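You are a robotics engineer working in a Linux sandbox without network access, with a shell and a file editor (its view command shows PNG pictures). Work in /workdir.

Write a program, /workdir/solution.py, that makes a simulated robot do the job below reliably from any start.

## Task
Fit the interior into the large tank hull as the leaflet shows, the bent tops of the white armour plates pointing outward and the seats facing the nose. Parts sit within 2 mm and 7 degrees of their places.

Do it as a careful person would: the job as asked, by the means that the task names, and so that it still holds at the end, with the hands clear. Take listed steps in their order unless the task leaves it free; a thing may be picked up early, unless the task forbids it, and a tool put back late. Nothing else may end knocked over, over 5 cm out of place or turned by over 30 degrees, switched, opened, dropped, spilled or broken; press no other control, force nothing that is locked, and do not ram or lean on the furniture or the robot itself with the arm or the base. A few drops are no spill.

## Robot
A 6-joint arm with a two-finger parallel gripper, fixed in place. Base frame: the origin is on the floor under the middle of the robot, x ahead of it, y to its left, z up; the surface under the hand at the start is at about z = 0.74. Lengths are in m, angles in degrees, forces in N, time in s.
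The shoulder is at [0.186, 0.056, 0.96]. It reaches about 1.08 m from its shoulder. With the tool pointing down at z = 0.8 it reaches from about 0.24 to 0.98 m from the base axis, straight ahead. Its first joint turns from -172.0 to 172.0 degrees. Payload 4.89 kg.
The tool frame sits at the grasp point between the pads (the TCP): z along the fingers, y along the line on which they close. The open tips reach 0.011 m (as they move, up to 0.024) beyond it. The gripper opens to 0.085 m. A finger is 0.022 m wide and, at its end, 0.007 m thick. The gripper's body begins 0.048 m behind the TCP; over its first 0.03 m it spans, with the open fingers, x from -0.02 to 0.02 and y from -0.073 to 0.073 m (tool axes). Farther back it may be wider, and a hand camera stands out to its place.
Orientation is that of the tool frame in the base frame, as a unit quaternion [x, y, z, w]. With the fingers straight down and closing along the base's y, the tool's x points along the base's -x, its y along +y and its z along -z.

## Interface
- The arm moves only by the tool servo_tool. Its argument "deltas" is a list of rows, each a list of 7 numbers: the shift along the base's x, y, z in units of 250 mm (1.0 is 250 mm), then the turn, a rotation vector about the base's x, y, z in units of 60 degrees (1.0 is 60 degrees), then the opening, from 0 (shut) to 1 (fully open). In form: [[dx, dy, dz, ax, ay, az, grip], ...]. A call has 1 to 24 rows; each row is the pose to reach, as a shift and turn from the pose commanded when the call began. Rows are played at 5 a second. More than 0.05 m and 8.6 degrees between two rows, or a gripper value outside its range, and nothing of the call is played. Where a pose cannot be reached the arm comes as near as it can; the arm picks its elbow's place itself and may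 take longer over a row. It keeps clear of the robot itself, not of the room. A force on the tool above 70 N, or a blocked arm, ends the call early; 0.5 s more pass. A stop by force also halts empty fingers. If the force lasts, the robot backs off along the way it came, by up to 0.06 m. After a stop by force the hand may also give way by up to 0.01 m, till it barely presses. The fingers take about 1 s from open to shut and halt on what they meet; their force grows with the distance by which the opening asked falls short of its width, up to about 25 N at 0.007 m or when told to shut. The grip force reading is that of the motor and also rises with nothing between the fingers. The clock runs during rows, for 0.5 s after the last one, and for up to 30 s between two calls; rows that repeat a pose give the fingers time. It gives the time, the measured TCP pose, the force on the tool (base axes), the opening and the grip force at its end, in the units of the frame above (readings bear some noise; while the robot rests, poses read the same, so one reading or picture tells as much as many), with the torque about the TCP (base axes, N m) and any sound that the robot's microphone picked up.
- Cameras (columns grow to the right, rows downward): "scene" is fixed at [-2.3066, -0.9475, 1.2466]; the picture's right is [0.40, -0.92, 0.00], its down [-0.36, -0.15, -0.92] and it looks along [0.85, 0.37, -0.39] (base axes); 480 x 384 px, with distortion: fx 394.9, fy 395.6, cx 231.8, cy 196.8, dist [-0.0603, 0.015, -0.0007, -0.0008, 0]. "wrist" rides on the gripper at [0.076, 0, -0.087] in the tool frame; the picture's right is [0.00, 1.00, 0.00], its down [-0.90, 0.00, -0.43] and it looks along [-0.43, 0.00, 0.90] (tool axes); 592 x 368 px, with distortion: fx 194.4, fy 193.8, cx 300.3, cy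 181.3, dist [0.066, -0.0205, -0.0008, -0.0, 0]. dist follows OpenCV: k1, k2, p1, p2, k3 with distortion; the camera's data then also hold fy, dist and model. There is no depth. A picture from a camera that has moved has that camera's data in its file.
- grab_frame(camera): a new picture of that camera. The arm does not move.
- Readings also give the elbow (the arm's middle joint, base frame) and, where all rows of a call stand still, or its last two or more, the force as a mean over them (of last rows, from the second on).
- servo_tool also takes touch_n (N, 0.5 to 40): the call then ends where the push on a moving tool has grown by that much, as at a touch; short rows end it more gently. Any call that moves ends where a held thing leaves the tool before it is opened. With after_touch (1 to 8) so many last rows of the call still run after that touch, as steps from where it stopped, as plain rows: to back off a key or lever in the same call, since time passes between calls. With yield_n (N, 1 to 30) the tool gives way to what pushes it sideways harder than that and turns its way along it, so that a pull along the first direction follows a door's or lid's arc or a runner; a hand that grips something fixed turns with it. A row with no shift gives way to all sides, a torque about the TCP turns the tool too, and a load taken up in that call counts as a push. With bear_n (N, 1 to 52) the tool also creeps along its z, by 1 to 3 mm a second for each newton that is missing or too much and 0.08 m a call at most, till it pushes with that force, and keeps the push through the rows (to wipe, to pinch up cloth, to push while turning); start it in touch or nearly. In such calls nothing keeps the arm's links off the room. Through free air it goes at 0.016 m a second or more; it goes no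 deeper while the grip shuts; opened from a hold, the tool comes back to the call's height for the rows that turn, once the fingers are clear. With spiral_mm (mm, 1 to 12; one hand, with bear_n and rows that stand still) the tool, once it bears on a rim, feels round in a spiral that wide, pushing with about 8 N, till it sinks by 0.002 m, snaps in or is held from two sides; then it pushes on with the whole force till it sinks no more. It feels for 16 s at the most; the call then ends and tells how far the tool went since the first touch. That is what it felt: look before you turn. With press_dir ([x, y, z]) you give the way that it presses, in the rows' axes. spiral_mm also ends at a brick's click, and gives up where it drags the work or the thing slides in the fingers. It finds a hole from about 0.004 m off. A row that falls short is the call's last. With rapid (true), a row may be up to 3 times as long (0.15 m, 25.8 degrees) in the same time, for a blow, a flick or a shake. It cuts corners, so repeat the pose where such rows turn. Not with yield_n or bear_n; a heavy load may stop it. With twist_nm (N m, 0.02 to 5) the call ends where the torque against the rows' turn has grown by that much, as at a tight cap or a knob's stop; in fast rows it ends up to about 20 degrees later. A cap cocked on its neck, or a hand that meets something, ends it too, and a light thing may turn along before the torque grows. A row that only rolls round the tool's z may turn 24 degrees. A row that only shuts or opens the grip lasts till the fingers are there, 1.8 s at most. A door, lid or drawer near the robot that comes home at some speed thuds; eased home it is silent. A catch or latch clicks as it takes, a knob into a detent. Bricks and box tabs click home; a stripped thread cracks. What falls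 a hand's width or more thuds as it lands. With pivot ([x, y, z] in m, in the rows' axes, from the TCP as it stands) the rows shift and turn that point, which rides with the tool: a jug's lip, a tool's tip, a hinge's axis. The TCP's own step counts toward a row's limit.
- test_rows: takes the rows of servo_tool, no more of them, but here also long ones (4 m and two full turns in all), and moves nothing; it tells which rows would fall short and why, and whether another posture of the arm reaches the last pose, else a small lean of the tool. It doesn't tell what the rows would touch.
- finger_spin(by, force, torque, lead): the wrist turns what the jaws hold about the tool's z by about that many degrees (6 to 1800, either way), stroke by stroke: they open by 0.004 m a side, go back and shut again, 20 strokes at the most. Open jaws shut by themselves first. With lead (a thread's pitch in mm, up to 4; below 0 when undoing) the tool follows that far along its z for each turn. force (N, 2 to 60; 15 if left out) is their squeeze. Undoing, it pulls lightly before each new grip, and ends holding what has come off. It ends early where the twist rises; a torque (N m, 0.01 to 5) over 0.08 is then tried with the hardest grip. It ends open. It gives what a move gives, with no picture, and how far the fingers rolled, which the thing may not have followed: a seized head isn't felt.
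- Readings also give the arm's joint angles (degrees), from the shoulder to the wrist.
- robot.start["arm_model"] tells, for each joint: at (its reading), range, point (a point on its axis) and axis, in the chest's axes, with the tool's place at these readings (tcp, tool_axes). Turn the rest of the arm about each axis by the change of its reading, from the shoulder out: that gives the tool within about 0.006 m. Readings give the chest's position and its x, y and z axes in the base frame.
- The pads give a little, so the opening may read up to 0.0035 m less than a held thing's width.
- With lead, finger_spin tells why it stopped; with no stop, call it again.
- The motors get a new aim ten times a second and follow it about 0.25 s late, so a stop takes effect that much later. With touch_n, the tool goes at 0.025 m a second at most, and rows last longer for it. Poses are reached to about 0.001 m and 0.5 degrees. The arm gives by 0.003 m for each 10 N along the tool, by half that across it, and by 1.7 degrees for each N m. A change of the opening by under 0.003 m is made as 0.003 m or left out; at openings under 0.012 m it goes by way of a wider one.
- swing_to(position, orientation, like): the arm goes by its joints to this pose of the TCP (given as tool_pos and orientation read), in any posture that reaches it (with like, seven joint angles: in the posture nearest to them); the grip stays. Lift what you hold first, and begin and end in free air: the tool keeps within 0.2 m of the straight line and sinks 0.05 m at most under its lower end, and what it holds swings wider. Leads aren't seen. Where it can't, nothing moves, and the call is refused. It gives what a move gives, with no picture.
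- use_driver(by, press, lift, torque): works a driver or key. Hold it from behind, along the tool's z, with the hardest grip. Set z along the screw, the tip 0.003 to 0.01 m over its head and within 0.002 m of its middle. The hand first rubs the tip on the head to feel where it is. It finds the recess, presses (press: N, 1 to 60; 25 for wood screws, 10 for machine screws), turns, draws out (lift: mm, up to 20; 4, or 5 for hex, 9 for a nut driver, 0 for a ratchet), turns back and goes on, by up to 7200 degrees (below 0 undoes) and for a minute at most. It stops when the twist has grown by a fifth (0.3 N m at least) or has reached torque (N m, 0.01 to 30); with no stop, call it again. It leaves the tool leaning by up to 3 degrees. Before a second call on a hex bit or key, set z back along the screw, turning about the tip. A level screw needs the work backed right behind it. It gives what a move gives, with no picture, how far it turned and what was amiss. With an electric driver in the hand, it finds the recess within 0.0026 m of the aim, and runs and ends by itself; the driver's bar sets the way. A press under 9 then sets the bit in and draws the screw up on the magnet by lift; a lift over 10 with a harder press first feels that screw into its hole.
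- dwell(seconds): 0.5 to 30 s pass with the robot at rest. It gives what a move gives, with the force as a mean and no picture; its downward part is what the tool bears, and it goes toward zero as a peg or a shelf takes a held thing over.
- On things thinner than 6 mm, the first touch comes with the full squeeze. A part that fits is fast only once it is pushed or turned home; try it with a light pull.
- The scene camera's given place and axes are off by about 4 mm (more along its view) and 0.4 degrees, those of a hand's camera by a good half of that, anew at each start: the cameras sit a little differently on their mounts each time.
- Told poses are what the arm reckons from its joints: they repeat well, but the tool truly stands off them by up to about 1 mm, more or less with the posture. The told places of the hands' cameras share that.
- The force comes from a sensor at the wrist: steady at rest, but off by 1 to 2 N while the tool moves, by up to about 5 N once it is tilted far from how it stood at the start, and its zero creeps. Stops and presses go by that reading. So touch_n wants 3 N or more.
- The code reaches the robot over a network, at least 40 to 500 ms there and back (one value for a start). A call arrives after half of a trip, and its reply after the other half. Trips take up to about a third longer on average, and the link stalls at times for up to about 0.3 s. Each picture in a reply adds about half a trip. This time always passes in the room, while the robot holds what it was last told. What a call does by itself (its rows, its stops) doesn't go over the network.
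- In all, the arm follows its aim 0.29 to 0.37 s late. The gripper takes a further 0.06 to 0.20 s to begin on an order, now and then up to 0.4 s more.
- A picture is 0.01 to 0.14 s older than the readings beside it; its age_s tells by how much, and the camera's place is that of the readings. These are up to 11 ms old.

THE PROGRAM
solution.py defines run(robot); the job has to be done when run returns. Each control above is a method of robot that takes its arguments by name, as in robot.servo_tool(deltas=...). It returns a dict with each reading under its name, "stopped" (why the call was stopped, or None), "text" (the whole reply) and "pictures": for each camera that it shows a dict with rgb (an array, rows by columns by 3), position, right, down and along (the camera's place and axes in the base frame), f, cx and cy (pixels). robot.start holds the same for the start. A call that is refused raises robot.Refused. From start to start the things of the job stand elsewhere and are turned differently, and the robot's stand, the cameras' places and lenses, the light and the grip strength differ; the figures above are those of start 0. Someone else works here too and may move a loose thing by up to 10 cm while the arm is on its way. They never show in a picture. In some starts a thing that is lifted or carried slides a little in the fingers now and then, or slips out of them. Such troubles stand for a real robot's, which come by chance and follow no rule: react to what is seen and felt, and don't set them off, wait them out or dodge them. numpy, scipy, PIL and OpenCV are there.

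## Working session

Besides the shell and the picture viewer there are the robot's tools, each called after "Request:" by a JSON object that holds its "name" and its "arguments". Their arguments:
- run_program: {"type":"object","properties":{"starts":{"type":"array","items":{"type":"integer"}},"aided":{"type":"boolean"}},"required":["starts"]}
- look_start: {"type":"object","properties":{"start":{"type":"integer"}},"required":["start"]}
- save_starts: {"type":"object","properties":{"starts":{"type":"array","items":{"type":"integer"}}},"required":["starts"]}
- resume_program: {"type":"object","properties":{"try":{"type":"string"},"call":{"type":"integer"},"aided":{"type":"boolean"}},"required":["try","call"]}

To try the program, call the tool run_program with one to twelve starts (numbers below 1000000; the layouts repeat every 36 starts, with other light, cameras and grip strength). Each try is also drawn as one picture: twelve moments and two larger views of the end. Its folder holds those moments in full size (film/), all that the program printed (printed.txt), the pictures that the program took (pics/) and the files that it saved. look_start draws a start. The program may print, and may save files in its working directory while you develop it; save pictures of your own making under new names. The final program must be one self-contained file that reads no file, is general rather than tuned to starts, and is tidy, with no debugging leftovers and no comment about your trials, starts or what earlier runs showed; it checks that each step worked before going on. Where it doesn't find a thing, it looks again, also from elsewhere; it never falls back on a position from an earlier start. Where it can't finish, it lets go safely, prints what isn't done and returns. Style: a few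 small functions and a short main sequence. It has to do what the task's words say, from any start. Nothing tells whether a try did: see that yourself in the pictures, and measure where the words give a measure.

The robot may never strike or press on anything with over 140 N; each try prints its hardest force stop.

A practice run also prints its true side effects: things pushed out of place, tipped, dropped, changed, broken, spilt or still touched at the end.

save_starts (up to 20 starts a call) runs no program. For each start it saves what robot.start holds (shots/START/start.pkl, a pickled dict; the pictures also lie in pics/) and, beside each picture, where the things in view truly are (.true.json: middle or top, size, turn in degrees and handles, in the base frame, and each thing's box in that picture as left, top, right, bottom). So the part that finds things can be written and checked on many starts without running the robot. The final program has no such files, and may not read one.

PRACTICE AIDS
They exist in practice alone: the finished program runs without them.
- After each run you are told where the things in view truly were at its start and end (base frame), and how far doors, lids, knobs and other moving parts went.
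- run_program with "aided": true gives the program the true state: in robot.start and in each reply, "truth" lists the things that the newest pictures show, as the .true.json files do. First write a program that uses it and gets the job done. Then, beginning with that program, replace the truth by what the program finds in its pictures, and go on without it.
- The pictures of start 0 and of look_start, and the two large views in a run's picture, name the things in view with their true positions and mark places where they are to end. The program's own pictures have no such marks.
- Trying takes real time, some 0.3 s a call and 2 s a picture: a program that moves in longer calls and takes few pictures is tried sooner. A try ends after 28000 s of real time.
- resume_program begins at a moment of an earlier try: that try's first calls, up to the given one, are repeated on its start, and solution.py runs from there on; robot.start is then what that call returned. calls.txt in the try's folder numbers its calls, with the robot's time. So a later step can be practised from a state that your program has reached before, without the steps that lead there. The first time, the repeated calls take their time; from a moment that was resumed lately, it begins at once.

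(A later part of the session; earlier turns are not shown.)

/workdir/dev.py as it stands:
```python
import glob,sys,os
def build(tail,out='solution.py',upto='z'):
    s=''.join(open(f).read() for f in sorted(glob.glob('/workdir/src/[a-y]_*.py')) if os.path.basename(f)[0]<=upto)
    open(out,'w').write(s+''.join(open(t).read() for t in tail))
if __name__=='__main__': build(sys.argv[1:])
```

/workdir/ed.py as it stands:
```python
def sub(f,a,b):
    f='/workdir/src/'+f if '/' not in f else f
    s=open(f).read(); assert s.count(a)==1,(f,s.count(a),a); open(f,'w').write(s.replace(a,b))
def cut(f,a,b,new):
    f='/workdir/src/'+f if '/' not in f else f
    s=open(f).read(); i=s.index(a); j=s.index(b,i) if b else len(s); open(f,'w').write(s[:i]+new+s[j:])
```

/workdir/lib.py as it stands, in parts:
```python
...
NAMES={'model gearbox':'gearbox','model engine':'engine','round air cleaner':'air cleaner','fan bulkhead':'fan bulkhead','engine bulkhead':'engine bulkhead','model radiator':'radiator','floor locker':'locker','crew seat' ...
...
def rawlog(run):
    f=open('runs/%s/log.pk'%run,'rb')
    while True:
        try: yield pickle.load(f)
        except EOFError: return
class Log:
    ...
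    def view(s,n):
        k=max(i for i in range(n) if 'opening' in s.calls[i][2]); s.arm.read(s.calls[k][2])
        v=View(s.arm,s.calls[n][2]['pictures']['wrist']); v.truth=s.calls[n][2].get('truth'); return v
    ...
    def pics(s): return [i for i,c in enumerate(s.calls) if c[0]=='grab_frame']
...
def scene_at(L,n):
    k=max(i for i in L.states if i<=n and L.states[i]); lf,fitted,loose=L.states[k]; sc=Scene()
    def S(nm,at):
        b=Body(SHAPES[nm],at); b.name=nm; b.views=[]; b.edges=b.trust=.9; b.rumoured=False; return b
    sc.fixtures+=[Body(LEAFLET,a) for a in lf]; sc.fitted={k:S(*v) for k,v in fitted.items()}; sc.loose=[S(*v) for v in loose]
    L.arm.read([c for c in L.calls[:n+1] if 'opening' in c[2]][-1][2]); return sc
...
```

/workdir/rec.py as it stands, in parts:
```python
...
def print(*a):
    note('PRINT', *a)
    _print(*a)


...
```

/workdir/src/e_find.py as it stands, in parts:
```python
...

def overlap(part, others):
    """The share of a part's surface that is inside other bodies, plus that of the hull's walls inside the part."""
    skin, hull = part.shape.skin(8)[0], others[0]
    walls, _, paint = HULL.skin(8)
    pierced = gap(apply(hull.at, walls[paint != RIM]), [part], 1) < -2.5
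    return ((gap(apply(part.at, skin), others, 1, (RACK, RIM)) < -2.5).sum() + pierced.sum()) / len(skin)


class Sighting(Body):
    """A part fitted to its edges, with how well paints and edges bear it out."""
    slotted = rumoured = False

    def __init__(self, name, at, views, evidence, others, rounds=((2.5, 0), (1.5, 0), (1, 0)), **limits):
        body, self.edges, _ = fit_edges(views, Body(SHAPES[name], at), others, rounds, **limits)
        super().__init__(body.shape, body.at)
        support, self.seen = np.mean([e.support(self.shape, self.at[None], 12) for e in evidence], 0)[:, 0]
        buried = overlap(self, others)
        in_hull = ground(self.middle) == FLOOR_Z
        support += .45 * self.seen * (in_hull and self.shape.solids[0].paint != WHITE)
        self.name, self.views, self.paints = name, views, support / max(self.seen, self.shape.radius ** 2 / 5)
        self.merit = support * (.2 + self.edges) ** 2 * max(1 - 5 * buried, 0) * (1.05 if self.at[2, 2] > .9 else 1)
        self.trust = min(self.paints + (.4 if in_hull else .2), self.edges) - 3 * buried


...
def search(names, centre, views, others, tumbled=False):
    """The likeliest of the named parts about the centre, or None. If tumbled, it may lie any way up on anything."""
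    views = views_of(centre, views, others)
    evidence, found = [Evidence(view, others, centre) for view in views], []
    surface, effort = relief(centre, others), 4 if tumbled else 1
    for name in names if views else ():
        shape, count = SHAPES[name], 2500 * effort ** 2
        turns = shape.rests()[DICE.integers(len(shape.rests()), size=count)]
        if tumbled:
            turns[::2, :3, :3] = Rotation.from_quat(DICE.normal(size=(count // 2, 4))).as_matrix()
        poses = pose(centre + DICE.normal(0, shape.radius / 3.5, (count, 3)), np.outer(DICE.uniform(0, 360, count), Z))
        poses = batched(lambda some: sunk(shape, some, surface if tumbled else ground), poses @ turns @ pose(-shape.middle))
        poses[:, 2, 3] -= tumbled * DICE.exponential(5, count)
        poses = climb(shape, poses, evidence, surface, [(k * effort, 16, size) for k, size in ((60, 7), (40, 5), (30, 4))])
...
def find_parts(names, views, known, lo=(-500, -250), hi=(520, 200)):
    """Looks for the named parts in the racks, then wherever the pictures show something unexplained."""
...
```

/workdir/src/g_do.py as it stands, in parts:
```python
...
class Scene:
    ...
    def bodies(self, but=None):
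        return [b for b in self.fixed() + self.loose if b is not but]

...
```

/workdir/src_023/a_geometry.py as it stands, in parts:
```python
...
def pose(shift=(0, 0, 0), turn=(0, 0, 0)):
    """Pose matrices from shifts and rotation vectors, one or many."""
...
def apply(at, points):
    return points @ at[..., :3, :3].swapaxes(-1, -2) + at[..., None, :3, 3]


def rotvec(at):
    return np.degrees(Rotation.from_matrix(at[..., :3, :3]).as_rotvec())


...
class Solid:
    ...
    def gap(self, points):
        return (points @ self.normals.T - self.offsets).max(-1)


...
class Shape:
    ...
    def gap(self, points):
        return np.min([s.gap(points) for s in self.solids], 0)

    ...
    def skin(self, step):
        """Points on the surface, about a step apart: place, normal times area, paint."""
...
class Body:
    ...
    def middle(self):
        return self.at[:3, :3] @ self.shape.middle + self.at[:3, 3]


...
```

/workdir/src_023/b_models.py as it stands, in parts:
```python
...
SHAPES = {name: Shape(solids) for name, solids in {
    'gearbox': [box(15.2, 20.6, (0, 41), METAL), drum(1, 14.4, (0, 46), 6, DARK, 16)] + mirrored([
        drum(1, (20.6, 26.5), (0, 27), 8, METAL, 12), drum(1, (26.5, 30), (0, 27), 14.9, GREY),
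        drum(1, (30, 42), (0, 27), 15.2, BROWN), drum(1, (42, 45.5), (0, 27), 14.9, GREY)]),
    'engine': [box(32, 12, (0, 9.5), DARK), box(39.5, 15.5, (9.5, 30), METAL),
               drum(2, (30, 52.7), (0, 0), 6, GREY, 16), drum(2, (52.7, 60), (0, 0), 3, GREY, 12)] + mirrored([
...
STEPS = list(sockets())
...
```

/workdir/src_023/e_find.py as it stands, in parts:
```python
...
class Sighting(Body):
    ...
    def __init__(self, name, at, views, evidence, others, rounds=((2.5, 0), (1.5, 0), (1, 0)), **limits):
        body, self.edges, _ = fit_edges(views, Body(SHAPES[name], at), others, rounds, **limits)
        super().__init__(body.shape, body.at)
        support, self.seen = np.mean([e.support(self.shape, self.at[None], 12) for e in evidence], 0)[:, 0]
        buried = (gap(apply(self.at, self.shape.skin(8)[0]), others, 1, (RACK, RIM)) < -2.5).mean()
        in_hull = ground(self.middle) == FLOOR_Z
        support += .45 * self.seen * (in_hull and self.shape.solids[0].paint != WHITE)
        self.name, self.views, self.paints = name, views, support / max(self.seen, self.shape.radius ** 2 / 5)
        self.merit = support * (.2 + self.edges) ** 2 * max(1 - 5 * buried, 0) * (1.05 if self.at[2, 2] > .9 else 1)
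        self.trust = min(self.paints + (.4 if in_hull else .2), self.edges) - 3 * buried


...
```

View /workdir/v/a.png

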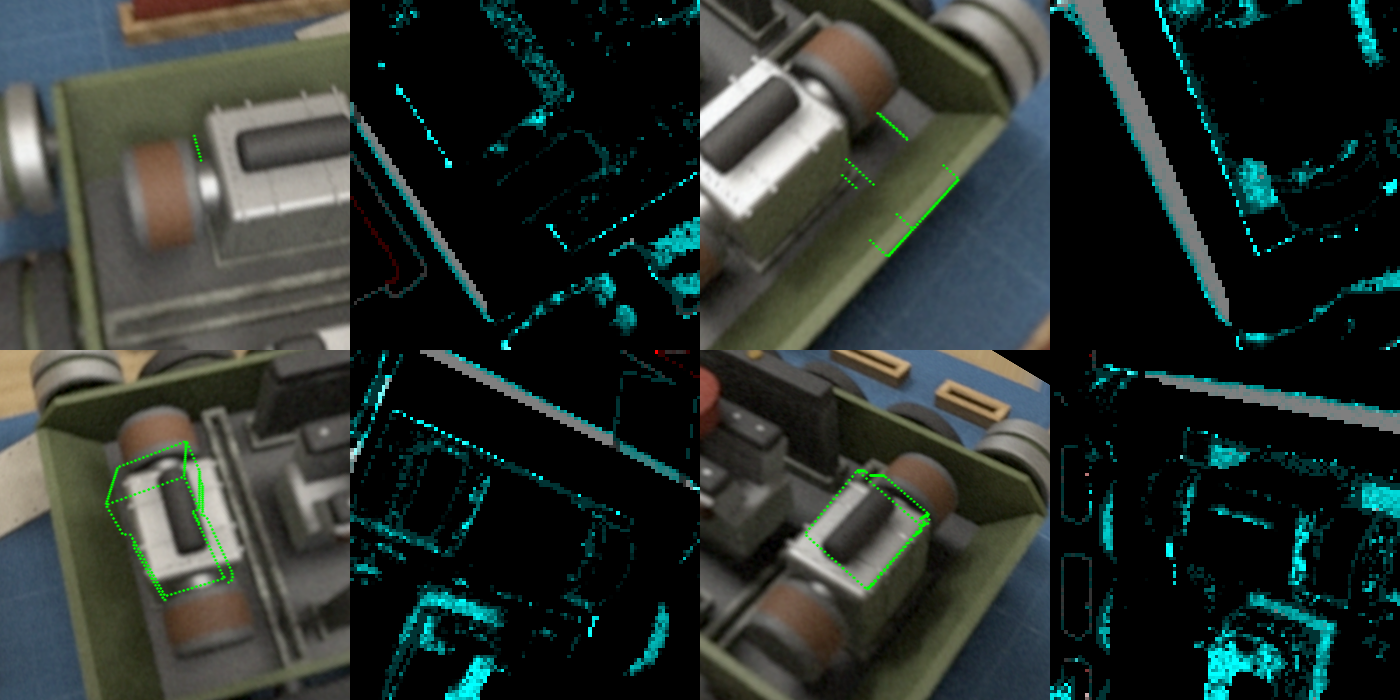

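```bash
cd /workdir; cat > t.py <<'EOF'
from ed import *
cut('e_find.py','def overlap(','class Sighting','')
sub('e_find.py','buried = overlap(self, others)','buried = (gap(apply(self.at, self.shape.skin(8)[0]), others, 1, (RACK, RIM)) < -2.5).mean()')
sub('e_find.py','for name in names if views else ():','for name in names if len(views) > 1 else ():')
EOF
python3 t.py; cat > t.py <<'EOF'
from lib import *
L=Log('023_start108')
for n in map(int,sys.argv[1:]):
    sc=scene_at(L,n); sc.loose=[b for b in sc.loose if b.name!='seat']
    views=[L.view(k) for k in L.pics() if k<=n][-2:]
    spot=np.array([-150,-10,40.]); t=time.time()
    F=find_parts(['seat'],views,sc.bodies(),spot-150,spot+150)
    print(n,[(f.middle.round(),'%.2f %.2f %.2f'%(f.paints,f.edges,f.trust),f.seen) for f in F],'%.0fs'%(time.time()-t),flush=True)
EOF
python3 t.py 244 248 261 269 281 > o1.txt & python3 t.py 285 297 301 309 336 > o2.txt; wait; cat o1.txt o2.txt
```

```text
244 [] 1s
248 [] 2s
261 [] 1s
269 [] 0s
281 [(array([-166.,  -39.,   32.]), '0.57 0.55 0.55', np.float32(727.5243))] 7s
285 [] 1s
297 [] 1s
301 [] 1s
309 [] 2s
336 [] 1s
```

```bash
cd /workdir; cat > ev.py <<'EOF'
from lib import *
def final(run):
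    last=b=None; worst=0
    for l in rawlog(run):
        if l[0]=='note':
            if l[3]: b=l[3][0]
        elif l[2].get('truth'): last=l[2]['truth']; 
    h=[t for t in last if t['name']=='large tank hull'][0]
    H=pose(np.array(h['centre'])*1000,(h['yaw'])*Z)@pose((0,0,-35.6)); out=[]; P=[t for t in last if t['name'] in NAMES]
    for name,goals in STEPS:
        m=Body(SHAPES[name],goals[0].at).middle
        d,t=min(((apply(inv(H),np.array([t['centre']])*1000)[0]-m,t) for t in P if NAMES[t['name']]==name),key=lambda x:norm(x[0]),default=(None,None))
        if t is None: out.append(name[:3]+':unseen'); continue
        yaw=(t.get('yaw',0)-h['yaw']-rotvec(goals[0].at)[2]+180)%360-180
        if len(goals)>1: yaw=(yaw+90)%180-90
        if name=='air cleaner': yaw=0
        if norm(d)>1.9 or t['tilt']>2 or abs(yaw)>2: out.append('%s%s t%d y%d'%(name[:3],np.round(d,1).tolist(),t['tilt'],yaw))
    return out
if __name__=='__main__':
    for r in sys.argv[1:]:
        for run in sorted(glob.glob('runs/'+r+'*')):
            try: print(run[5:],' | '.join(final(run[5:])))
            except Exception as e: print(run,e)
EOF
python3 ev.py 023; python3 dev.py rec.py
```

```text
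runs/023_start101 list index out of range
runs/023_start103 list index out of range
runs/023_start104 list index out of range
runs/023_start106 list index out of range
023_start108 gea[0.2, -2.5, 0.6] t4 y0 | eng[0.1, -2.4, 0.6] t4 y0 | air[0.8, -4.5, 0.1] t4 y0 | rad[0.0, -4.7, 4.0] t10 y0 | rad[0.8, -2.3, -2.0] t4 y0 | loc[-0.4, -0.2, 0.2] t4 y0 | loc[0.0, 0.5, 0.2] t4 y0 | sea[0.7, -0.5, 1.6] t4 y0 | sea[0.7, -0.2, -1.4] t4 y0 | eng[-1.7, -2.3, 0.6] t6 y0 | fan[0.3, -1.9, 0.6] t4 y0 | lon[-0.4, -3.9, 4.6] t9 y0 | med[-336.5, -33.6, -34.4] t7 y91 | sho[-346.5, -180.8, -55.4] t90 y-71 | lon[0.6, -2.8, -3.4] t9 y0 | med[-336.5, 67.2, -34.4] t7 y-89 | sho[-346.5, -80.0, -55.4] t90 y109
023_start110 lon[0.4, 2.6, 0.6] t5 y0 | med[0.4, -102.7, 0.6] t5 y-180 | sho[-0.1, -102.7, 0.6] t5 y-180 | lon[-0.3, -1.9, 0.6] t5 y0 | med[0.4, -1.9, 0.6] t5 y0 | sho[-0.1, -1.9, 0.6] t5 y0
023_start111 air:unseen | lon[1.1, 1.9, 0.6] t5 y0 | med[0.4, -102.7, 0.6] t5 y-180 | sho[0.6, -102.0, 0.6] t3 y-180 | med[0.4, -1.9, 0.6] t5 y0 | sho[0.6, -1.2, 0.6] t3 y0
runs/023_start112 list index out of range
runs/023_start114 list index out of range
runs/023_start118 list index out of range
runs/023_start123 list index out of range
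runs/023_start125 list index out of range
```

```bash
cd /workdir; cat > ev.py <<'EOF'
from lib import *
def final(run):
    h=None; rec={}; n=-1
    for l in rawlog(run):
        if l[0]=='note': continue
        n+=1; T=l[2].get('truth') or []
        h=next((t for t in T if t['name']=='large tank hull'),h)
        if h is None: continue
        H=pose(np.array(h['centre'])*1000,(h['yaw'])*Z)@pose((0,0,-35.6))
        for k,(name,goals) in enumerate(STEPS):
            m=Body(SHAPES[name],goals[0].at).middle
            for t in T:
                if NAMES.get(t['name'])==name:
                    d=apply(inv(H),np.array([t['centre']])*1000)[0]-m
                    if norm(d)<15: rec[k]=n,d,t,h
    out=[]
    for k,(name,goals) in enumerate(STEPS):
        if k not in rec: out.append(name[:3]+':NO'); continue
        m,d,t,h=rec[k]; yaw=(t.get('yaw',0)-h['yaw']-rotvec(goals[0].at)[2]+180)%360-180
        if len(goals)>1: yaw=(yaw+90)%180-90
        if name=='air cleaner': yaw=0
        if 'plate' in name: d[1]=max(abs(d[1])-28*np.radians(t['tilt']),0)
        if norm(d)>1.9 or t['tilt']>(5 if 'plate' in name or 'bulk' in name else 2) or abs(yaw)>2 or m<n-40: out.append('%s%s t%d y%d%s'%(name[:3],np.round(d,1).tolist(),t['tilt'],yaw,' old'*(m<n-40)))
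    return out
if __name__=='__main__':
    for r in sys.argv[1:]:
        for run in sorted(glob.glob('runs/'+r+'*')):
            try: print(run[5:],' | '.join(final(run[5:]))[:300])
            except Exception as e: print(run,e)
EOF
python3 ev.py 023
```

```text
023_start101 eng[-2.5, 0.0, 0.6] t5 y0 | fan[-1.8, -0.7, 0.6] t5 y0
023_start103 eng[-1.8, -0.7, 0.6] t5 y0 | fan[-1.8, -0.7, 0.6] t5 y0
023_start104 
023_start106 
023_start108 gea[0.2, -2.5, 0.6] t4 y0 | eng[0.1, -2.4, 0.6] t4 y0 | air[0.8, -4.5, 0.1] t4 y0 | rad[0.0, -4.7, 4.0] t10 y0 | rad[0.8, -2.3, -2.0] t4 y0 | loc[-0.4, -0.2, 0.2] t4 y0 | loc[0.0, 0.5, 0.2] t4 y0 | sea[0.7, -0.5, 1.6] t4 y0 | sea[0.7, -0.2, -1.4] t4 y0 | eng[-1.7, -2.3, 0.6] t6 y0 | fan[0.3, -1.9, 0
023_start110 
023_start111 
023_start112 
023_start114 
023_start118 med:NO | sho:NO
023_start123 gea:NO | eng:NO | air:NO | rad:NO | rad:NO | loc:NO | loc:NO | sea:NO | sea:NO | eng:NO | fan:NO | lon:NO | med:NO | sho:NO | lon:NO | med:NO | sho:NO
023_start125 
```

Request:
{"name": "run_program", "arguments": {"starts": [144,154,123,160,168,169,170,145,149,156,157,158], "aided": true}}

```text
start 144: the program ran to its end; ended at 1508 s after 576 calls; force stops 1, the hardest at 70 N; side effects: none; picture: runs/025_start144/film.png
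truly, at the start (base frame, m): model gearbox middle [0.598, -0.11, 0.774], turned 137.0 degrees; model engine middle [0.622, -0.215, 0.778], turned 18.0 degrees; round air cleaner middle [0.209, -0.574, 0.754], turned -161.0 degrees; fan bulkhead middle [0.636, -0.361, 0.775], turned -135.0 degrees; engine bulkhead middle [0.29, -0.707, 0.775], turned -135.0 degrees; model radiator middle [0.697, -0.294, 0.776], turned -135.0 degrees; floor locker middle [0.256, -0.876, 0.756], turned 82.0 degrees; long inner armour plate middle [0.467, -0.269, 0.776], turned 45.0 degrees; medium inner armour plate middle [0.185, -0.499, 0.754], turned 104.0 degrees; short inner armour plate middle [0.514, -0.269, 0.754], turned 153.0 degrees; model radiator middle [0.735, -0.332, 0.776], turned -135.0 degrees; floor locker middle [0.172, -0.877, 0.75], turned 58.0 degrees; crew seat middle [0.235, -0.725, 0.77], turned 176.0 degrees; long inner armour plate middle [0.314, -0.441, 0.776], turned -135.0 degrees; medium inner armour plate middle [0.633, -0.413, 0.751], turned 148.0 degrees; short inner armour plate middle [0.076, -0.675, 0.754], turned 9.0 degrees
truly, at the end (base frame, m): model gearbox middle [0.547, -0.415, 0.802], turned -135.0 degrees; model engine middle [0.486, -0.475, 0.806], turned -135.0 degrees; round air cleaner middle [0.486, -0.475, 0.835], turned -174.0 degrees; fan bulkhead middle [0.524, -0.437, 0.803], turned -135.0 degrees; engine bulkhead middle [0.449, -0.512, 0.803], turned -135.0 degrees; model radiator middle [0.518, -0.506, 0.804], turned 45.0 degrees; floor locker middle [0.426, -0.536, 0.786], turned 45.0 degrees; crew seat middle [0.344, -0.587, 0.798], turned -135.0 degrees; long inner armour plate middle [0.387, -0.5, 0.804], turned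 45.0 degrees; medium inner armour plate middle [0.424, -0.612, 0.804], turned -135.0 degrees; short inner armour plate middle [0.32, -0.569, 0.804], turned 45.0 degrees; model radiator middle [0.455, -0.444, 0.804], turned 45.0 degrees; floor locker middle [0.396, -0.566, 0.786], turned -135.0 degrees; crew seat middle [0.374, -0.617, 0.798], turned -135.0 degrees; long inner armour plate middle [0.461, -0.575, 0.804], turned -135.0 degrees; medium inner armour plate middle [0.35, -0.538, 0.804], turned 45.0 degrees
the gearbox could not be lifted
All parts are fitted.

start 154: the program ran to its end; ended at 1477 s after 624 calls; force stops 0; side effects: none; picture: runs/025_start154/film.png
truly, at the start (base frame, m): model gearbox middle [0.5, -0.164, 0.772], turned -113.0 degrees; model engine middle [0.599, -0.125, 0.778], turned -106.0 degrees; round air cleaner middle [0.068, -0.599, 0.751], turned 119.0 degrees; engine bulkhead middle [0.29, -0.707, 0.775], turned -135.0 degrees; floor locker middle [0.096, -0.77, 0.75], turned -109.0 degrees; crew seat middle [0.209, -0.701, 0.77], turned -135.0 degrees; long inner armour plate middle [0.467, -0.269, 0.776], turned 45.0 degrees; floor locker middle [0.153, -0.64, 0.758], turned 137.0 degrees; crew seat middle [0.32, -0.834, 0.753], turned -86.0 degrees; long inner armour plate middle [0.313, -0.441, 0.776], turned -135.0 degrees; medium inner armour plate middle [0.322, -0.474, 0.758], turned -134.0 degrees; duster middle [0.013, -1.02, 0.756], its own corners [[-0.073, -1.025, 0.741], [-0.051, -0.945, 0.743], [0.087, -1.069, 0.741], [0.011, -1.116, 0.741]], 27% lying open
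truly, at the end (base frame, m): model gearbox middle [0.546, -0.415, 0.802], turned 45.0 degrees; model engine middle [0.487, -0.475, 0.806], turned -135.0 degrees; round air cleaner middle [0.487, -0.474, 0.835], turned -40.0 degrees; fan bulkhead middle [0.524, -0.437, 0.803], turned -135.0 degrees; engine bulkhead middle [0.45, -0.512, 0.803], turned -135.0 degrees; model radiator middle [0.518, -0.506, 0.804], turned -135.0 degrees; floor locker middle [0.396, -0.565, 0.786], turned -135.0 degrees; crew seat middle [0.374, -0.617, 0.798], turned -135.0 degrees; long inner armour plate middle [0.387, -0.5, 0.804], turned 45.0 degrees; medium inner armour plate middle [0.35, -0.538, 0.804], turned 45.0 degrees; short inner armour plate middle [0.32, -0.569, 0.804], turned 45.0 degrees; model radiator middle [0.455, -0.444, 0.804], turned -135.0 degrees; floor locker middle [0.425, -0.536, 0.786], turned -135.0 degrees; crew seat middle [0.344, -0.587, 0.798], turned -135.0 degrees; long inner armour plate middle [0.461, -0.574, 0.804], turned -135.0 degrees; medium inner armour plate middle [0.424, -0.612, 0.804], turned -135.0 degrees
the fingers met something at the medium plate
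All parts are fitted.

start 123: the program ran to its end; ended at 56 s after 27 calls; force stops 0; side effects: none; picture: runs/025_start123/film.png
truly, at the start (base frame, m): model gearbox middle [0.472, -0.181, 0.774], turned 135.0 degrees; model engine middle [0.645, -0.148, 0.761], turned 130.0 degrees; round air cleaner middle [0.031, -0.69, 0.754], turned -167.0 degrees; fan bulkhead middle [0.566, -0.361, 0.775], turned -135.0 degrees; engine bulkhead middle [0.219, -0.707, 0.775], turned -135.0 degrees; floor locker middle [0.084, -0.874, 0.75], turned -53.0 degrees; crew seat middle [0.137, -0.711, 0.77], turned -90.0 degrees; medium inner armour plate middle [0.027, -0.565, 0.752], turned -123.0 degrees; floor locker middle [0.171, -0.878, 0.757], turned 59.0 degrees; crew seat middle [0.134, -0.632, 0.77], turned 155.0 degrees; long inner armour plate middle [0.243, -0.441, 0.776], turned -135.0 degrees
truly, at the end (base frame, m): model gearbox middle [0.472, -0.181, 0.774], turned 135.0 degrees; model engine middle [0.645, -0.148, 0.761], turned 130.0 degrees; round air cleaner middle [0.031, -0.69, 0.754], turned -167.0 degrees; fan bulkhead middle [0.566, -0.361, 0.775], turned -135.0 degrees; engine bulkhead middle [0.219, -0.707, 0.775], turned -135.0 degrees; floor locker middle [0.084, -0.874, 0.75], turned -53.0 degrees; crew seat middle [0.137, -0.711, 0.77], turned -90.0 degrees; medium inner armour plate middle [0.027, -0.565, 0.752], turned -123.0 degrees; floor locker middle [0.171, -0.878, 0.757], turned 59.0 degrees; crew seat middle [0.134, -0.632, 0.77], turned 155.0 degrees; long inner armour plate middle [0.243, -0.441, 0.776], turned -135.0 degrees; medium inner armour plate middle [0.226, -0.365, 0.752], turned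 -114.0 degrees; short inner armour plate middle [0.153, -0.44, 0.752], turned -175.0 degrees
the hull was not found
Not fitted: gearbox, engine, air cleaner, radiator, radiator, locker, locker, seat, seat, engine bulkhead, fan bulkhead, long plate, medium plate, short plate, long plate, medium plate, short plate

start 160: the program ran to its end; ended at 1289 s after 577 calls; force stops 0; side effects: none; picture: runs/025_start160/film.png
truly, at the start (base frame, m): model gearbox middle [0.587, -0.242, 0.774], turned -37.0 degrees; model engine middle [0.518, -0.19, 0.778], turned 130.0 degrees; fan bulkhead middle [0.566, -0.431, 0.775], turned -135.0 degrees; engine bulkhead middle [0.219, -0.778, 0.775], turned -135.0 degrees; model radiator middle [0.626, -0.365, 0.776], turned -135.0 degrees; crew seat middle [0.296, -0.853, 0.753], turned 177.0 degrees; long inner armour plate middle [0.396, -0.34, 0.776], turned 45.0 degrees; medium inner armour plate middle [0.401, -0.412, 0.773], turned -138.0 degrees; short inner armour plate middle [0.455, -0.274, 0.754], turned 66.0 degrees; model radiator middle [0.665, -0.403, 0.776], turned -135.0 degrees; floor locker middle [0.178, -0.916, 0.758], turned -111.0 degrees; crew seat middle [0.065, -0.815, 0.77], turned -135.0 degrees; long inner armour plate middle [0.243, -0.512, 0.776], turned -135.0 degrees; medium inner armour plate middle [0.324, -0.436, 0.764], turned 67.0 degrees; large tank hull middle [0.375, -0.587, 0.783], turned -135.0 degrees; hull project board middle [0.343, -0.555, 0.75], turned -135.0 degrees
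truly, at the end (base frame, m): model gearbox middle [0.476, -0.485, 0.802], turned 45.0 degrees; model engine middle [0.416, -0.546, 0.806], turned -135.0 degrees; fan bulkhead middle [0.454, -0.507, 0.803], turned -135.0 degrees; engine bulkhead middle [0.379, -0.583, 0.803], turned -135.0 degrees; model radiator middle [0.447, -0.577, 0.804], turned -135.0 degrees; floor locker middle [0.355, -0.607, 0.786], turned 46.0 degrees; crew seat middle [0.304, -0.688, 0.798], turned -135.0 degrees; long inner armour plate middle [0.317, -0.571, 0.804], turned 45.0 degrees; medium inner armour plate middle [0.28, -0.609, 0.804], turned 45.0 degrees; short inner armour plate middle [0.25, -0.639, 0.804], turned 45.0 degrees; model radiator middle [0.385, -0.515, 0.804], turned 45.0 degrees; floor locker middle [0.326, -0.637, 0.786], turned -135.0 degrees; crew seat middle [0.274, -0.658, 0.798], turned -135.0 degrees; long inner armour plate middle [0.391, -0.645, 0.804], turned -135.0 degrees; medium inner armour plate middle [0.354, -0.683, 0.804], turned -135.0 degrees; large tank hull middle [0.375, -0.587, 0.783], turned -135.0 degrees
All parts are fitted.

start 168: the program ran to its end; ended at 694 s after 272 calls; force stops 0; side effects: none; picture: runs/025_start168/film.png
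truly, at the start (base frame, m): model gearbox middle [0.266, -0.429, 0.774], turned 135.0 degrees; model engine middle [0.606, -0.288, 0.778], turned -14.0 degrees; fan bulkhead middle [0.566, -0.431, 0.775], turned -135.0 degrees; engine bulkhead middle [0.219, -0.778, 0.775], turned -135.0 degrees; model radiator middle [0.626, -0.365, 0.776], turned -135.0 degrees; floor locker middle [0.165, -0.796, 0.758], turned -74.0 degrees; crew seat middle [0.144, -0.97, 0.753], turned 159.0 degrees; long inner armour plate middle [0.396, -0.34, 0.776], turned 45.0 degrees; medium inner armour plate middle [0.203, -0.477, 0.754], turned -67.0 degrees; short inner armour plate middle [0.332, -0.449, 0.754], turned -14.0 degrees; model radiator middle [0.665, -0.403, 0.776], turned -135.0 degrees; floor locker middle [0.016, -0.864, 0.75], turned 18.0 degrees; crew seat middle [0.179, -0.873, 0.77], turned 85.0 degrees; long inner armour plate middle [0.243, -0.512, 0.776], turned -135.0 degrees; medium inner armour plate middle [0.484, -0.302, 0.754], turned -54.0 degrees; short inner armour plate middle [0.154, -0.513, 0.752], turned -64.0 degrees
truly, at the end (base frame, m): model gearbox middle [0.476, -0.486, 0.802], turned 45.0 degrees; model engine middle [0.415, -0.546, 0.806], turned 45.0 degrees; fan bulkhead middle [0.566, -0.431, 0.775], turned -135.0 degrees; engine bulkhead middle [0.219, -0.778, 0.775], turned -135.0 degrees; model radiator middle [0.447, -0.577, 0.804], turned 45.0 degrees; floor locker middle [0.355, -0.607, 0.786], turned -135.0 degrees; crew seat middle [0.026, -0.755, 0.756], turned 1.0 degrees; long inner armour plate middle [0.396, -0.339, 0.775], turned 45.0 degrees; medium inner armour plate middle [0.203, -0.477, 0.754], turned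 -67.0 degrees; short inner armour plate middle [0.332, -0.449, 0.754], turned -14.0 degrees; model radiator middle [0.384, -0.515, 0.804], turned -135.0 degrees; floor locker middle [0.325, -0.637, 0.786], turned 45.0 degrees; crew seat middle [0.303, -0.688, 0.798], turned -134.0 degrees; long inner armour plate middle [0.244, -0.512, 0.775], turned -135.0 degrees; medium inner armour plate middle [0.484, -0.302, 0.754], turned -54.0 degrees; short inner armour plate middle [0.154, -0.513, 0.752], turned -64.0 degrees
the arm was stopped on its way
no way was found to take the seat
no way was found to take the seat
no way was found to take the seat
no way was found to take the seat
no way was found to take the seat
no way was found to take the seat
no way was found to take the seat
the seat could not be fitted
Not fitted: seat, engine bulkhead, fan bulkhead, long plate, medium plate, short plate, long plate, medium plate, short plate

start 169: the program ran to its end; ended at 673 s after 181 calls; force stops 0; side effects: none; picture: runs/025_start169/film.png
truly, at the start (base frame, m): model gearbox middle [0.581, -0.221, 0.774], turned 51.0 degrees; model engine middle [0.761, -0.119, 0.761], turned 114.0 degrees; fan bulkhead middle [0.672, -0.325, 0.775], turned -135.0 degrees; engine bulkhead middle [0.325, -0.672, 0.775], turned -135.0 degrees; model radiator middle [0.733, -0.259, 0.776], turned -135.0 degrees; floor locker middle [0.09, -0.724, 0.75], turned -104.0 degrees; crew seat middle [0.342, -0.826, 0.753], turned 63.0 degrees; long inner armour plate middle [0.502, -0.234, 0.776], turned 45.0 degrees; short inner armour plate middle [0.431, -0.358, 0.754], turned -59.0 degrees; model radiator middle [0.771, -0.297, 0.776], turned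 -135.0 degrees; floor locker middle [0.346, -0.779, 0.756], turned 45.0 degrees; crew seat middle [0.253, -0.665, 0.77], turned 127.0 degrees; long inner armour plate middle [0.349, -0.406, 0.776], turned -135.0 degrees; medium inner armour plate middle [0.593, -0.094, 0.754], turned 57.0 degrees; short inner armour plate middle [0.37, -0.34, 0.754], turned -45.0 degrees; large tank hull middle [0.481, -0.481, 0.783], turned -135.0 degrees
truly, at the end (base frame, m): model gearbox middle [0.582, -0.38, 0.802], turned 45.0 degrees; model engine middle [0.761, -0.119, 0.761], turned 114.0 degrees; round air cleaner middle [0.1, -0.58, 0.753], turned 29.0 degrees; fan bulkhead middle [0.672, -0.325, 0.775], turned -135.0 degrees; engine bulkhead middle [0.325, -0.672, 0.775], turned -135.0 degrees; model radiator middle [0.733, -0.259, 0.776], turned -135.0 degrees; floor locker middle [0.09, -0.724, 0.75], turned -104.0 degrees; crew seat middle [0.342, -0.826, 0.753], turned 63.0 degrees; long inner armour plate middle [0.502, -0.234, 0.776], turned 45.0 degrees; medium inner armour plate middle [0.181, -0.591, 0.754], turned -44.0 degrees; short inner armour plate middle [0.431, -0.358, 0.754], turned -59.0 degrees; model radiator middle [0.771, -0.297, 0.776], turned -135.0 degrees; floor locker middle [0.346, -0.779, 0.756], turned 45.0 degrees; crew seat middle [0.253, -0.665, 0.77], turned 127.0 degrees; long inner armour plate middle [0.349, -0.406, 0.776], turned -135.0 degrees; medium inner armour plate middle [0.593, -0.094, 0.754], turned 57.0 degrees
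the engine was not gripped well
the engine was not gripped well
the engine was not gripped well
the engine was not gripped well
the engine was not gripped well
the engine was not gripped well
the engine was not gripped well
the engine was not gripped well
the engine could not be fitted
Not fitted: engine, air cleaner, radiator, radiator, locker, locker, seat, seat, engine bulkhead, fan bulkhead, long plate, medium plate, short plate, long plate, medium plate, short plate

start 170: the program ran to its end; ended at 853 s after 197 calls; force stops 0; side effects: none; picture: runs/025_start170/film.png
truly, at the start (base frame, m): model gearbox middle [0.641, -0.242, 0.774], turned -103.0 degrees; model engine middle [0.794, -0.23, 0.761], turned -42.0 degrees; round air cleaner middle [0.317, -0.489, 0.75], turned 35.0 degrees; fan bulkhead middle [0.707, -0.431, 0.775], turned -135.0 degrees; engine bulkhead middle [0.36, -0.778, 0.775], turned -135.0 degrees; model radiator middle [0.768, -0.365, 0.776], turned -135.0 degrees; floor locker middle [0.332, -0.938, 0.756], turned -10.0 degrees; crew seat middle [0.302, -0.883, 0.77], turned 72.0 degrees; long inner armour plate middle [0.538, -0.34, 0.776], turned 45.0 degrees; medium inner armour plate middle [0.387, -0.43, 0.753], turned 142.0 degrees; short inner armour plate middle [0.518, -0.29, 0.752], turned 42.0 degrees; model radiator middle [0.806, -0.403, 0.776], turned -135.0 degrees; floor locker middle [0.139, -0.841, 0.75], turned 24.0 degrees; crew seat middle [0.395, -0.882, 0.765], turned -45.0 degrees; long inner armour plate middle [0.384, -0.512, 0.776], turned -135.0 degrees; medium inner armour plate middle [0.298, -0.564, 0.755], turned -17.0 degrees
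truly, at the end (base frame, m): model gearbox middle [0.617, -0.486, 0.802], turned -135.0 degrees; model engine middle [0.794, -0.23, 0.761], turned -42.0 degrees; round air cleaner middle [0.317, -0.489, 0.75], turned 35.0 degrees; fan bulkhead middle [0.707, -0.431, 0.775], turned -135.0 degrees; engine bulkhead middle [0.36, -0.778, 0.775], turned -135.0 degrees; model radiator middle [0.768, -0.365, 0.776], turned -135.0 degrees; floor locker middle [0.332, -0.938, 0.756], turned -10.0 degrees; crew seat middle [0.302, -0.883, 0.77], turned 72.0 degrees; long inner armour plate middle [0.538, -0.34, 0.776], turned 45.0 degrees; medium inner armour plate middle [0.387, -0.43, 0.753], turned 142.0 degrees; short inner armour plate middle [0.518, -0.29, 0.752], turned 42.0 degrees; model radiator middle [0.806, -0.403, 0.776], turned -135.0 degrees; floor locker middle [0.139, -0.841, 0.75], turned 24.0 degrees; crew seat middle [0.395, -0.882, 0.765], turned -45.0 degrees; long inner armour plate middle [0.384, -0.512, 0.776], turned -135.0 degrees; medium inner armour plate middle [0.298, -0.564, 0.755], turned -17.0 degrees
the engine was not gripped well
the engine was not gripped well
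the engine was not gripped well
the engine was not gripped well
the engine was not gripped well
the engine was not gripped well
the engine was not gripped well
the engine was not gripped well
the engine could not be fitted
Not fitted: engine, air cleaner, radiator, radiator, locker, locker, seat, seat, engine bulkhead, fan bulkhead, long plate, medium plate, short plate, long plate, medium plate, short plate

start 145: the program ran to its end; ended at 1372 s after 561 calls; force stops 0; side effects: none; picture: runs/025_start145/film.png
truly, at the start (base frame, m): model gearbox middle [0.497, -0.232, 0.77], turned 0.0 degrees; model engine middle [0.3, -0.437, 0.776], turned -172.0 degrees; fan bulkhead middle [0.601, -0.467, 0.775], turned -135.0 degrees; engine bulkhead middle [0.254, -0.813, 0.775], turned -135.0 degrees; long inner armour plate middle [0.432, -0.375, 0.776], turned 45.0 degrees; short inner armour plate middle [0.576, -0.277, 0.754], turned 98.0 degrees; model radiator middle [0.7, -0.439, 0.776], turned -135.0 degrees; long inner armour plate middle [0.278, -0.547, 0.776], turned -135.0 degrees
truly, at the end (base frame, m): model gearbox middle [0.511, -0.521, 0.802], turned 45.0 degrees; model engine middle [0.451, -0.581, 0.806], turned -135.0 degrees; round air cleaner middle [0.451, -0.581, 0.835], turned 119.0 degrees; fan bulkhead middle [0.489, -0.544, 0.803], turned -135.0 degrees; engine bulkhead middle [0.414, -0.618, 0.803], turned -135.0 degrees; model radiator middle [0.482, -0.612, 0.804], turned -135.0 degrees; floor locker middle [0.36, -0.672, 0.786], turned 45.0 degrees; crew seat middle [0.338, -0.724, 0.798], turned -135.0 degrees; long inner armour plate middle [0.352, -0.606, 0.804], turned 45.0 degrees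; medium inner armour plate middle [0.315, -0.645, 0.804], turned 45.0 degrees; short inner armour plate middle [0.284, -0.675, 0.804], turned 45.0 degrees; model radiator middle [0.42, -0.55, 0.804], turned -135.0 degrees; floor locker middle [0.39, -0.642, 0.786], turned -135.0 degrees; crew seat middle [0.309, -0.693, 0.798], turned -135.0 degrees; long inner armour plate middle [0.426, -0.68, 0.804], turned -135.0 degrees; medium inner armour plate middle [0.388, -0.718, 0.804], turned -135.0 degrees
the seat is not where it was
the arm was stopped on its way
All parts are fitted.

start 149: the program ran to its end; ended at 1374 s after 585 calls; force stops 0; side effects: none; picture: runs/025_start149/film.png
truly, at the start (base frame, m): model gearbox middle [0.49, -0.349, 0.774], turned -135.0 degrees; round air cleaner middle [0.023, -0.724, 0.752], turned -110.0 degrees; fan bulkhead middle [0.566, -0.502, 0.775], turned -135.0 degrees; engine bulkhead middle [0.219, -0.849, 0.775], turned -135.0 degrees; model radiator middle [0.626, -0.436, 0.776], turned -135.0 degrees; floor locker middle [0.148, -0.825, 0.758], turned 53.0 degrees; crew seat middle [0.104, -1.011, 0.762], turned 117.0 degrees; long inner armour plate middle [0.396, -0.411, 0.776], turned 45.0 degrees; medium inner armour plate middle [0.131, -0.643, 0.754], turned -46.0 degrees; floor locker middle [0.06, -0.94, 0.755], turned 179.0 degrees; crew seat middle [-0.011, -0.88, 0.753], turned -147.0 degrees; long inner armour plate middle [0.243, -0.582, 0.776], turned -135.0 degrees; medium inner armour plate middle [0.207, -0.53, 0.752], turned 0.0 degrees; short inner armour plate middle [0.013, -0.806, 0.754], turned -178.0 degrees; hull project board middle [0.343, -0.626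, 0.75], turned -135.0 degrees; large tank hull middle [0.375, -0.658, 0.783], turned -135.0 degrees
truly, at the end (base frame, m): model gearbox middle [0.476, -0.556, 0.802], turned -135.0 degrees; model engine middle [0.416, -0.617, 0.806], turned -135.0 degrees; round air cleaner middle [0.416, -0.617, 0.835], turned 100.0 degrees; fan bulkhead middle [0.454, -0.578, 0.803], turned -135.0 degrees; engine bulkhead middle [0.379, -0.653, 0.803], turned -135.0 degrees; model radiator middle [0.447, -0.647, 0.804], turned -135.0 degrees; floor locker middle [0.355, -0.677, 0.786], turned -135.0 degrees; crew seat middle [0.304, -0.759, 0.798], turned -135.0 degrees; long inner armour plate middle [0.317, -0.642, 0.804], turned 45.0 degrees; medium inner armour plate middle [0.353, -0.753, 0.804], turned -135.0 degrees; short inner armour plate middle [0.25, -0.71, 0.804], turned 45.0 degrees; model radiator middle [0.385, -0.586, 0.804], turned 45.0 degrees; floor locker middle [0.325, -0.707, 0.786], turned 45.0 degrees; crew seat middle [0.274, -0.729, 0.798], turned -135.0 degrees; long inner armour plate middle [0.391, -0.716, 0.804], turned -135.0 degrees; medium inner armour plate middle [0.279, -0.679, 0.804], turned 45.0 degrees
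the arm was stopped on its way
the medium plate did not go into its place
All parts are fitted.

start 156: the program ran to its end; ended at 1403 s after 585 calls; force stops 0; side effects: none; picture: runs/025_start156/film.png
truly, at the start (base frame, m): model gearbox middle [0.525, -0.243, 0.774], turned -135.0 degrees; model engine middle [0.573, -0.159, 0.778], turned -22.0 degrees; round air cleaner middle [0.036, -0.722, 0.754], turned -58.0 degrees; fan bulkhead middle [0.601, -0.396, 0.775], turned -135.0 degrees; engine bulkhead middle [0.254, -0.743, 0.775], turned -135.0 degrees; model radiator middle [0.662, -0.33, 0.776], turned -135.0 degrees; floor locker middle [0.116, -0.901, 0.75], turned 58.0 degrees; crew seat middle [0.159, -0.766, 0.77], turned 92.0 degrees; long inner armour plate middle [0.432, -0.305, 0.776], turned 45.0 degrees; medium inner armour plate middle [0.249, -0.433, 0.754], turned -117.0 degrees; short inner armour plate middle [0.491, -0.273, 0.754], turned -49.0 degrees; model radiator middle [0.7, -0.368, 0.776], turned -135.0 degrees; floor locker middle [0.2, -0.916, 0.757], turned -31.0 degrees; crew seat middle [0.054, -0.804, 0.762], turned -97.0 degrees; long inner armour plate middle [0.278, -0.476, 0.776], turned -135.0 degrees; medium inner armour plate middle [0.346, -0.336, 0.754], turned -138.0 degrees
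truly, at the end (base frame, m): model gearbox middle [0.512, -0.45, 0.802], turned -135.0 degrees; model engine middle [0.452, -0.511, 0.806], turned 45.0 degrees; fan bulkhead middle [0.49, -0.473, 0.803], turned 45.0 degrees; engine bulkhead middle [0.415, -0.547, 0.803], turned -135.0 degrees; model radiator middle [0.483, -0.542, 0.804], turned 45.0 degrees; floor locker middle [0.361, -0.601, 0.786], turned -135.0 degrees; crew seat middle [0.339, -0.653, 0.798], turned -135.0 degrees; long inner armour plate middle [0.352, -0.536, 0.804], turned 45.0 degrees; short inner armour plate middle [0.285, -0.605, 0.804], turned 45.0 degrees; model radiator middle [0.421, -0.48, 0.804], turned -135.0 degrees; floor locker middle [0.391, -0.572, 0.786], turned -135.0 degrees; crew seat middle [0.309, -0.623, 0.798], turned -135.0 degrees; long inner armour plate middle [0.427, -0.61, 0.804], turned -135.0 degrees; medium inner armour plate middle [0.316, -0.574, 0.804], turned 45.0 degrees; short inner armour plate middle [0.359, -0.678, 0.804], turned -135.0 degrees; large tank hull middle [0.411, -0.552, 0.783], turned -135.0 degrees
All parts are fitted.

start 157: the program ran to its end; ended at 1889 s after 719 calls; force stops 0; side effects: none; picture: runs/025_start157/film.png
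truly, at the start (base frame, m): model gearbox middle [0.72, -0.353, 0.774], turned 58.0 degrees; model engine middle [0.813, -0.294, 0.776], turned 24.0 degrees; round air cleaner middle [0.225, -0.718, 0.754], turned 142.0 degrees; fan bulkhead middle [0.742, -0.467, 0.775], turned -135.0 degrees; engine bulkhead middle [0.396, -0.813, 0.775], turned -135.0 degrees; model radiator middle [0.803, -0.4, 0.776], turned -135.0 degrees; floor locker middle [0.214, -0.797, 0.758], turned -174.0 degrees; crew seat middle [0.218, -0.911, 0.762], turned -105.0 degrees; long inner armour plate middle [0.573, -0.375, 0.776], turned 45.0 degrees; medium inner armour plate middle [0.252, -0.665, 0.754], turned 119.0 degrees; short inner armour plate middle [0.663, -0.241, 0.754], turned -93.0 degrees; model radiator middle [0.841, -0.439, 0.776], turned -135.0 degrees; floor locker middle [0.355, -0.946, 0.758], turned -49.0 degrees; crew seat middle [0.265, -0.879, 0.77], turned 103.0 degrees; long inner armour plate middle [0.419, -0.547, 0.776], turned -135.0 degrees; medium inner armour plate middle [0.474, -0.412, 0.753], turned -83.0 degrees
truly, at the end (base frame, m): model gearbox middle [0.652, -0.521, 0.802], turned 45.0 degrees; model engine middle [0.592, -0.581, 0.806], turned 45.0 degrees; round air cleaner middle [0.593, -0.581, 0.835], turned -143.0 degrees; fan bulkhead middle [0.74, -0.469, 0.775], turned -135.0 degrees; engine bulkhead middle [0.82, -0.213, 0.796], turned -45.0 degrees; model radiator middle [0.623, -0.613, 0.804], turned 45.0 degrees; floor locker middle [0.501, -0.672, 0.786], turned -135.0 degrees; crew seat middle [0.45, -0.694, 0.798], turned -135.0 degrees; long inner armour plate middle [0.572, -0.375, 0.775], turned 45.0 degrees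; medium inner armour plate middle [0.252, -0.665, 0.754], turned 119.0 degrees; short inner armour plate middle [0.663, -0.241, 0.754], turned -93.0 degrees; model radiator middle [0.561, -0.55, 0.804], turned -135.0 degrees; crew seat middle [0.48, -0.724, 0.798], turned -135.0 degrees; long inner armour plate middle [0.42, -0.548, 0.775], turned -135.0 degrees; medium inner armour plate middle [0.473, -0.411, 0.753], turned -83.0 degrees; short inner armour plate middle [0.286, -0.601, 0.753], turned -135.0 degrees
the arm was stopped on its way
the engine bulkhead is not where it was
the engine bulkhead is not where it was
the engine bulkhead was not gripped well
no engine bulkhead was found
no engine bulkhead was found
no engine bulkhead was found
no engine bulkhead was found
the engine bulkhead could not be fitted
Not fitted: engine bulkhead, fan bulkhead, long plate, medium plate, short plate, long plate, medium plate, short plate

start 158: the program ran to its end; ended at 1158 s after 526 calls; force stops 0; side effects: none; picture: runs/025_start158/film.png
truly, at the start (base frame, m): model gearbox middle [0.667, -0.243, 0.774], turned -135.0 degrees; model engine middle [0.731, -0.178, 0.778], turned -57.0 degrees; fan bulkhead middle [0.742, -0.396, 0.775], turned -135.0 degrees; engine bulkhead middle [0.396, -0.743, 0.775], turned -135.0 degrees; model radiator middle [0.803, -0.33, 0.776], turned -135.0 degrees; floor locker middle [0.184, -0.827, 0.75], turned -162.0 degrees; crew seat middle [0.317, -0.949, 0.762], turned -69.0 degrees; long inner armour plate middle [0.573, -0.305, 0.776], turned 45.0 degrees; medium inner armour plate middle [0.355, -0.572, 0.754], turned -46.0 degrees; short inner armour plate middle [0.39, -0.513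, 0.757], turned 41.0 degrees; model radiator middle [0.841, -0.368, 0.776], turned -135.0 degrees; floor locker middle [0.242, -0.886, 0.75], turned 137.0 degrees; crew seat middle [0.363, -0.758, 0.77], turned -118.0 degrees; long inner armour plate middle [0.42, -0.476, 0.776], turned -135.0 degrees; medium inner armour plate middle [0.685, -0.333, 0.754], turned 138.0 degrees; short inner armour plate middle [0.165, -0.682, 0.754], turned -51.0 degrees
truly, at the end (base frame, m): model gearbox middle [0.653, -0.45, 0.802], turned -135.0 degrees; model engine middle [0.593, -0.51, 0.806], turned -135.0 degrees; round air cleaner middle [0.593, -0.51, 0.835], turned 126.0 degrees; fan bulkhead middle [0.631, -0.472, 0.803], turned -135.0 degrees; engine bulkhead middle [0.556, -0.547, 0.803], turned -135.0 degrees; model radiator middle [0.624, -0.542, 0.804], turned -135.0 degrees; floor locker middle [0.502, -0.601, 0.786], turned -135.0 degrees; crew seat middle [0.451, -0.623, 0.798], turned -135.0 degrees; long inner armour plate middle [0.494, -0.536, 0.804], turned 45.0 degrees; medium inner armour plate middle [0.53, -0.647, 0.804], turned -135.0 degrees; model radiator middle [0.562, -0.479, 0.804], turned -135.0 degrees; floor locker middle [0.532, -0.571, 0.786], turned -135.0 degrees; crew seat middle [0.48, -0.652, 0.798], turned -135.0 degrees; long inner armour plate middle [0.568, -0.61, 0.804], turned -135.0 degrees; medium inner armour plate middle [0.456, -0.573, 0.804], turned 45.0 degrees; short inner armour plate middle [0.427, -0.604, 0.804], turned 45.0 degrees
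All parts are fitted.
```

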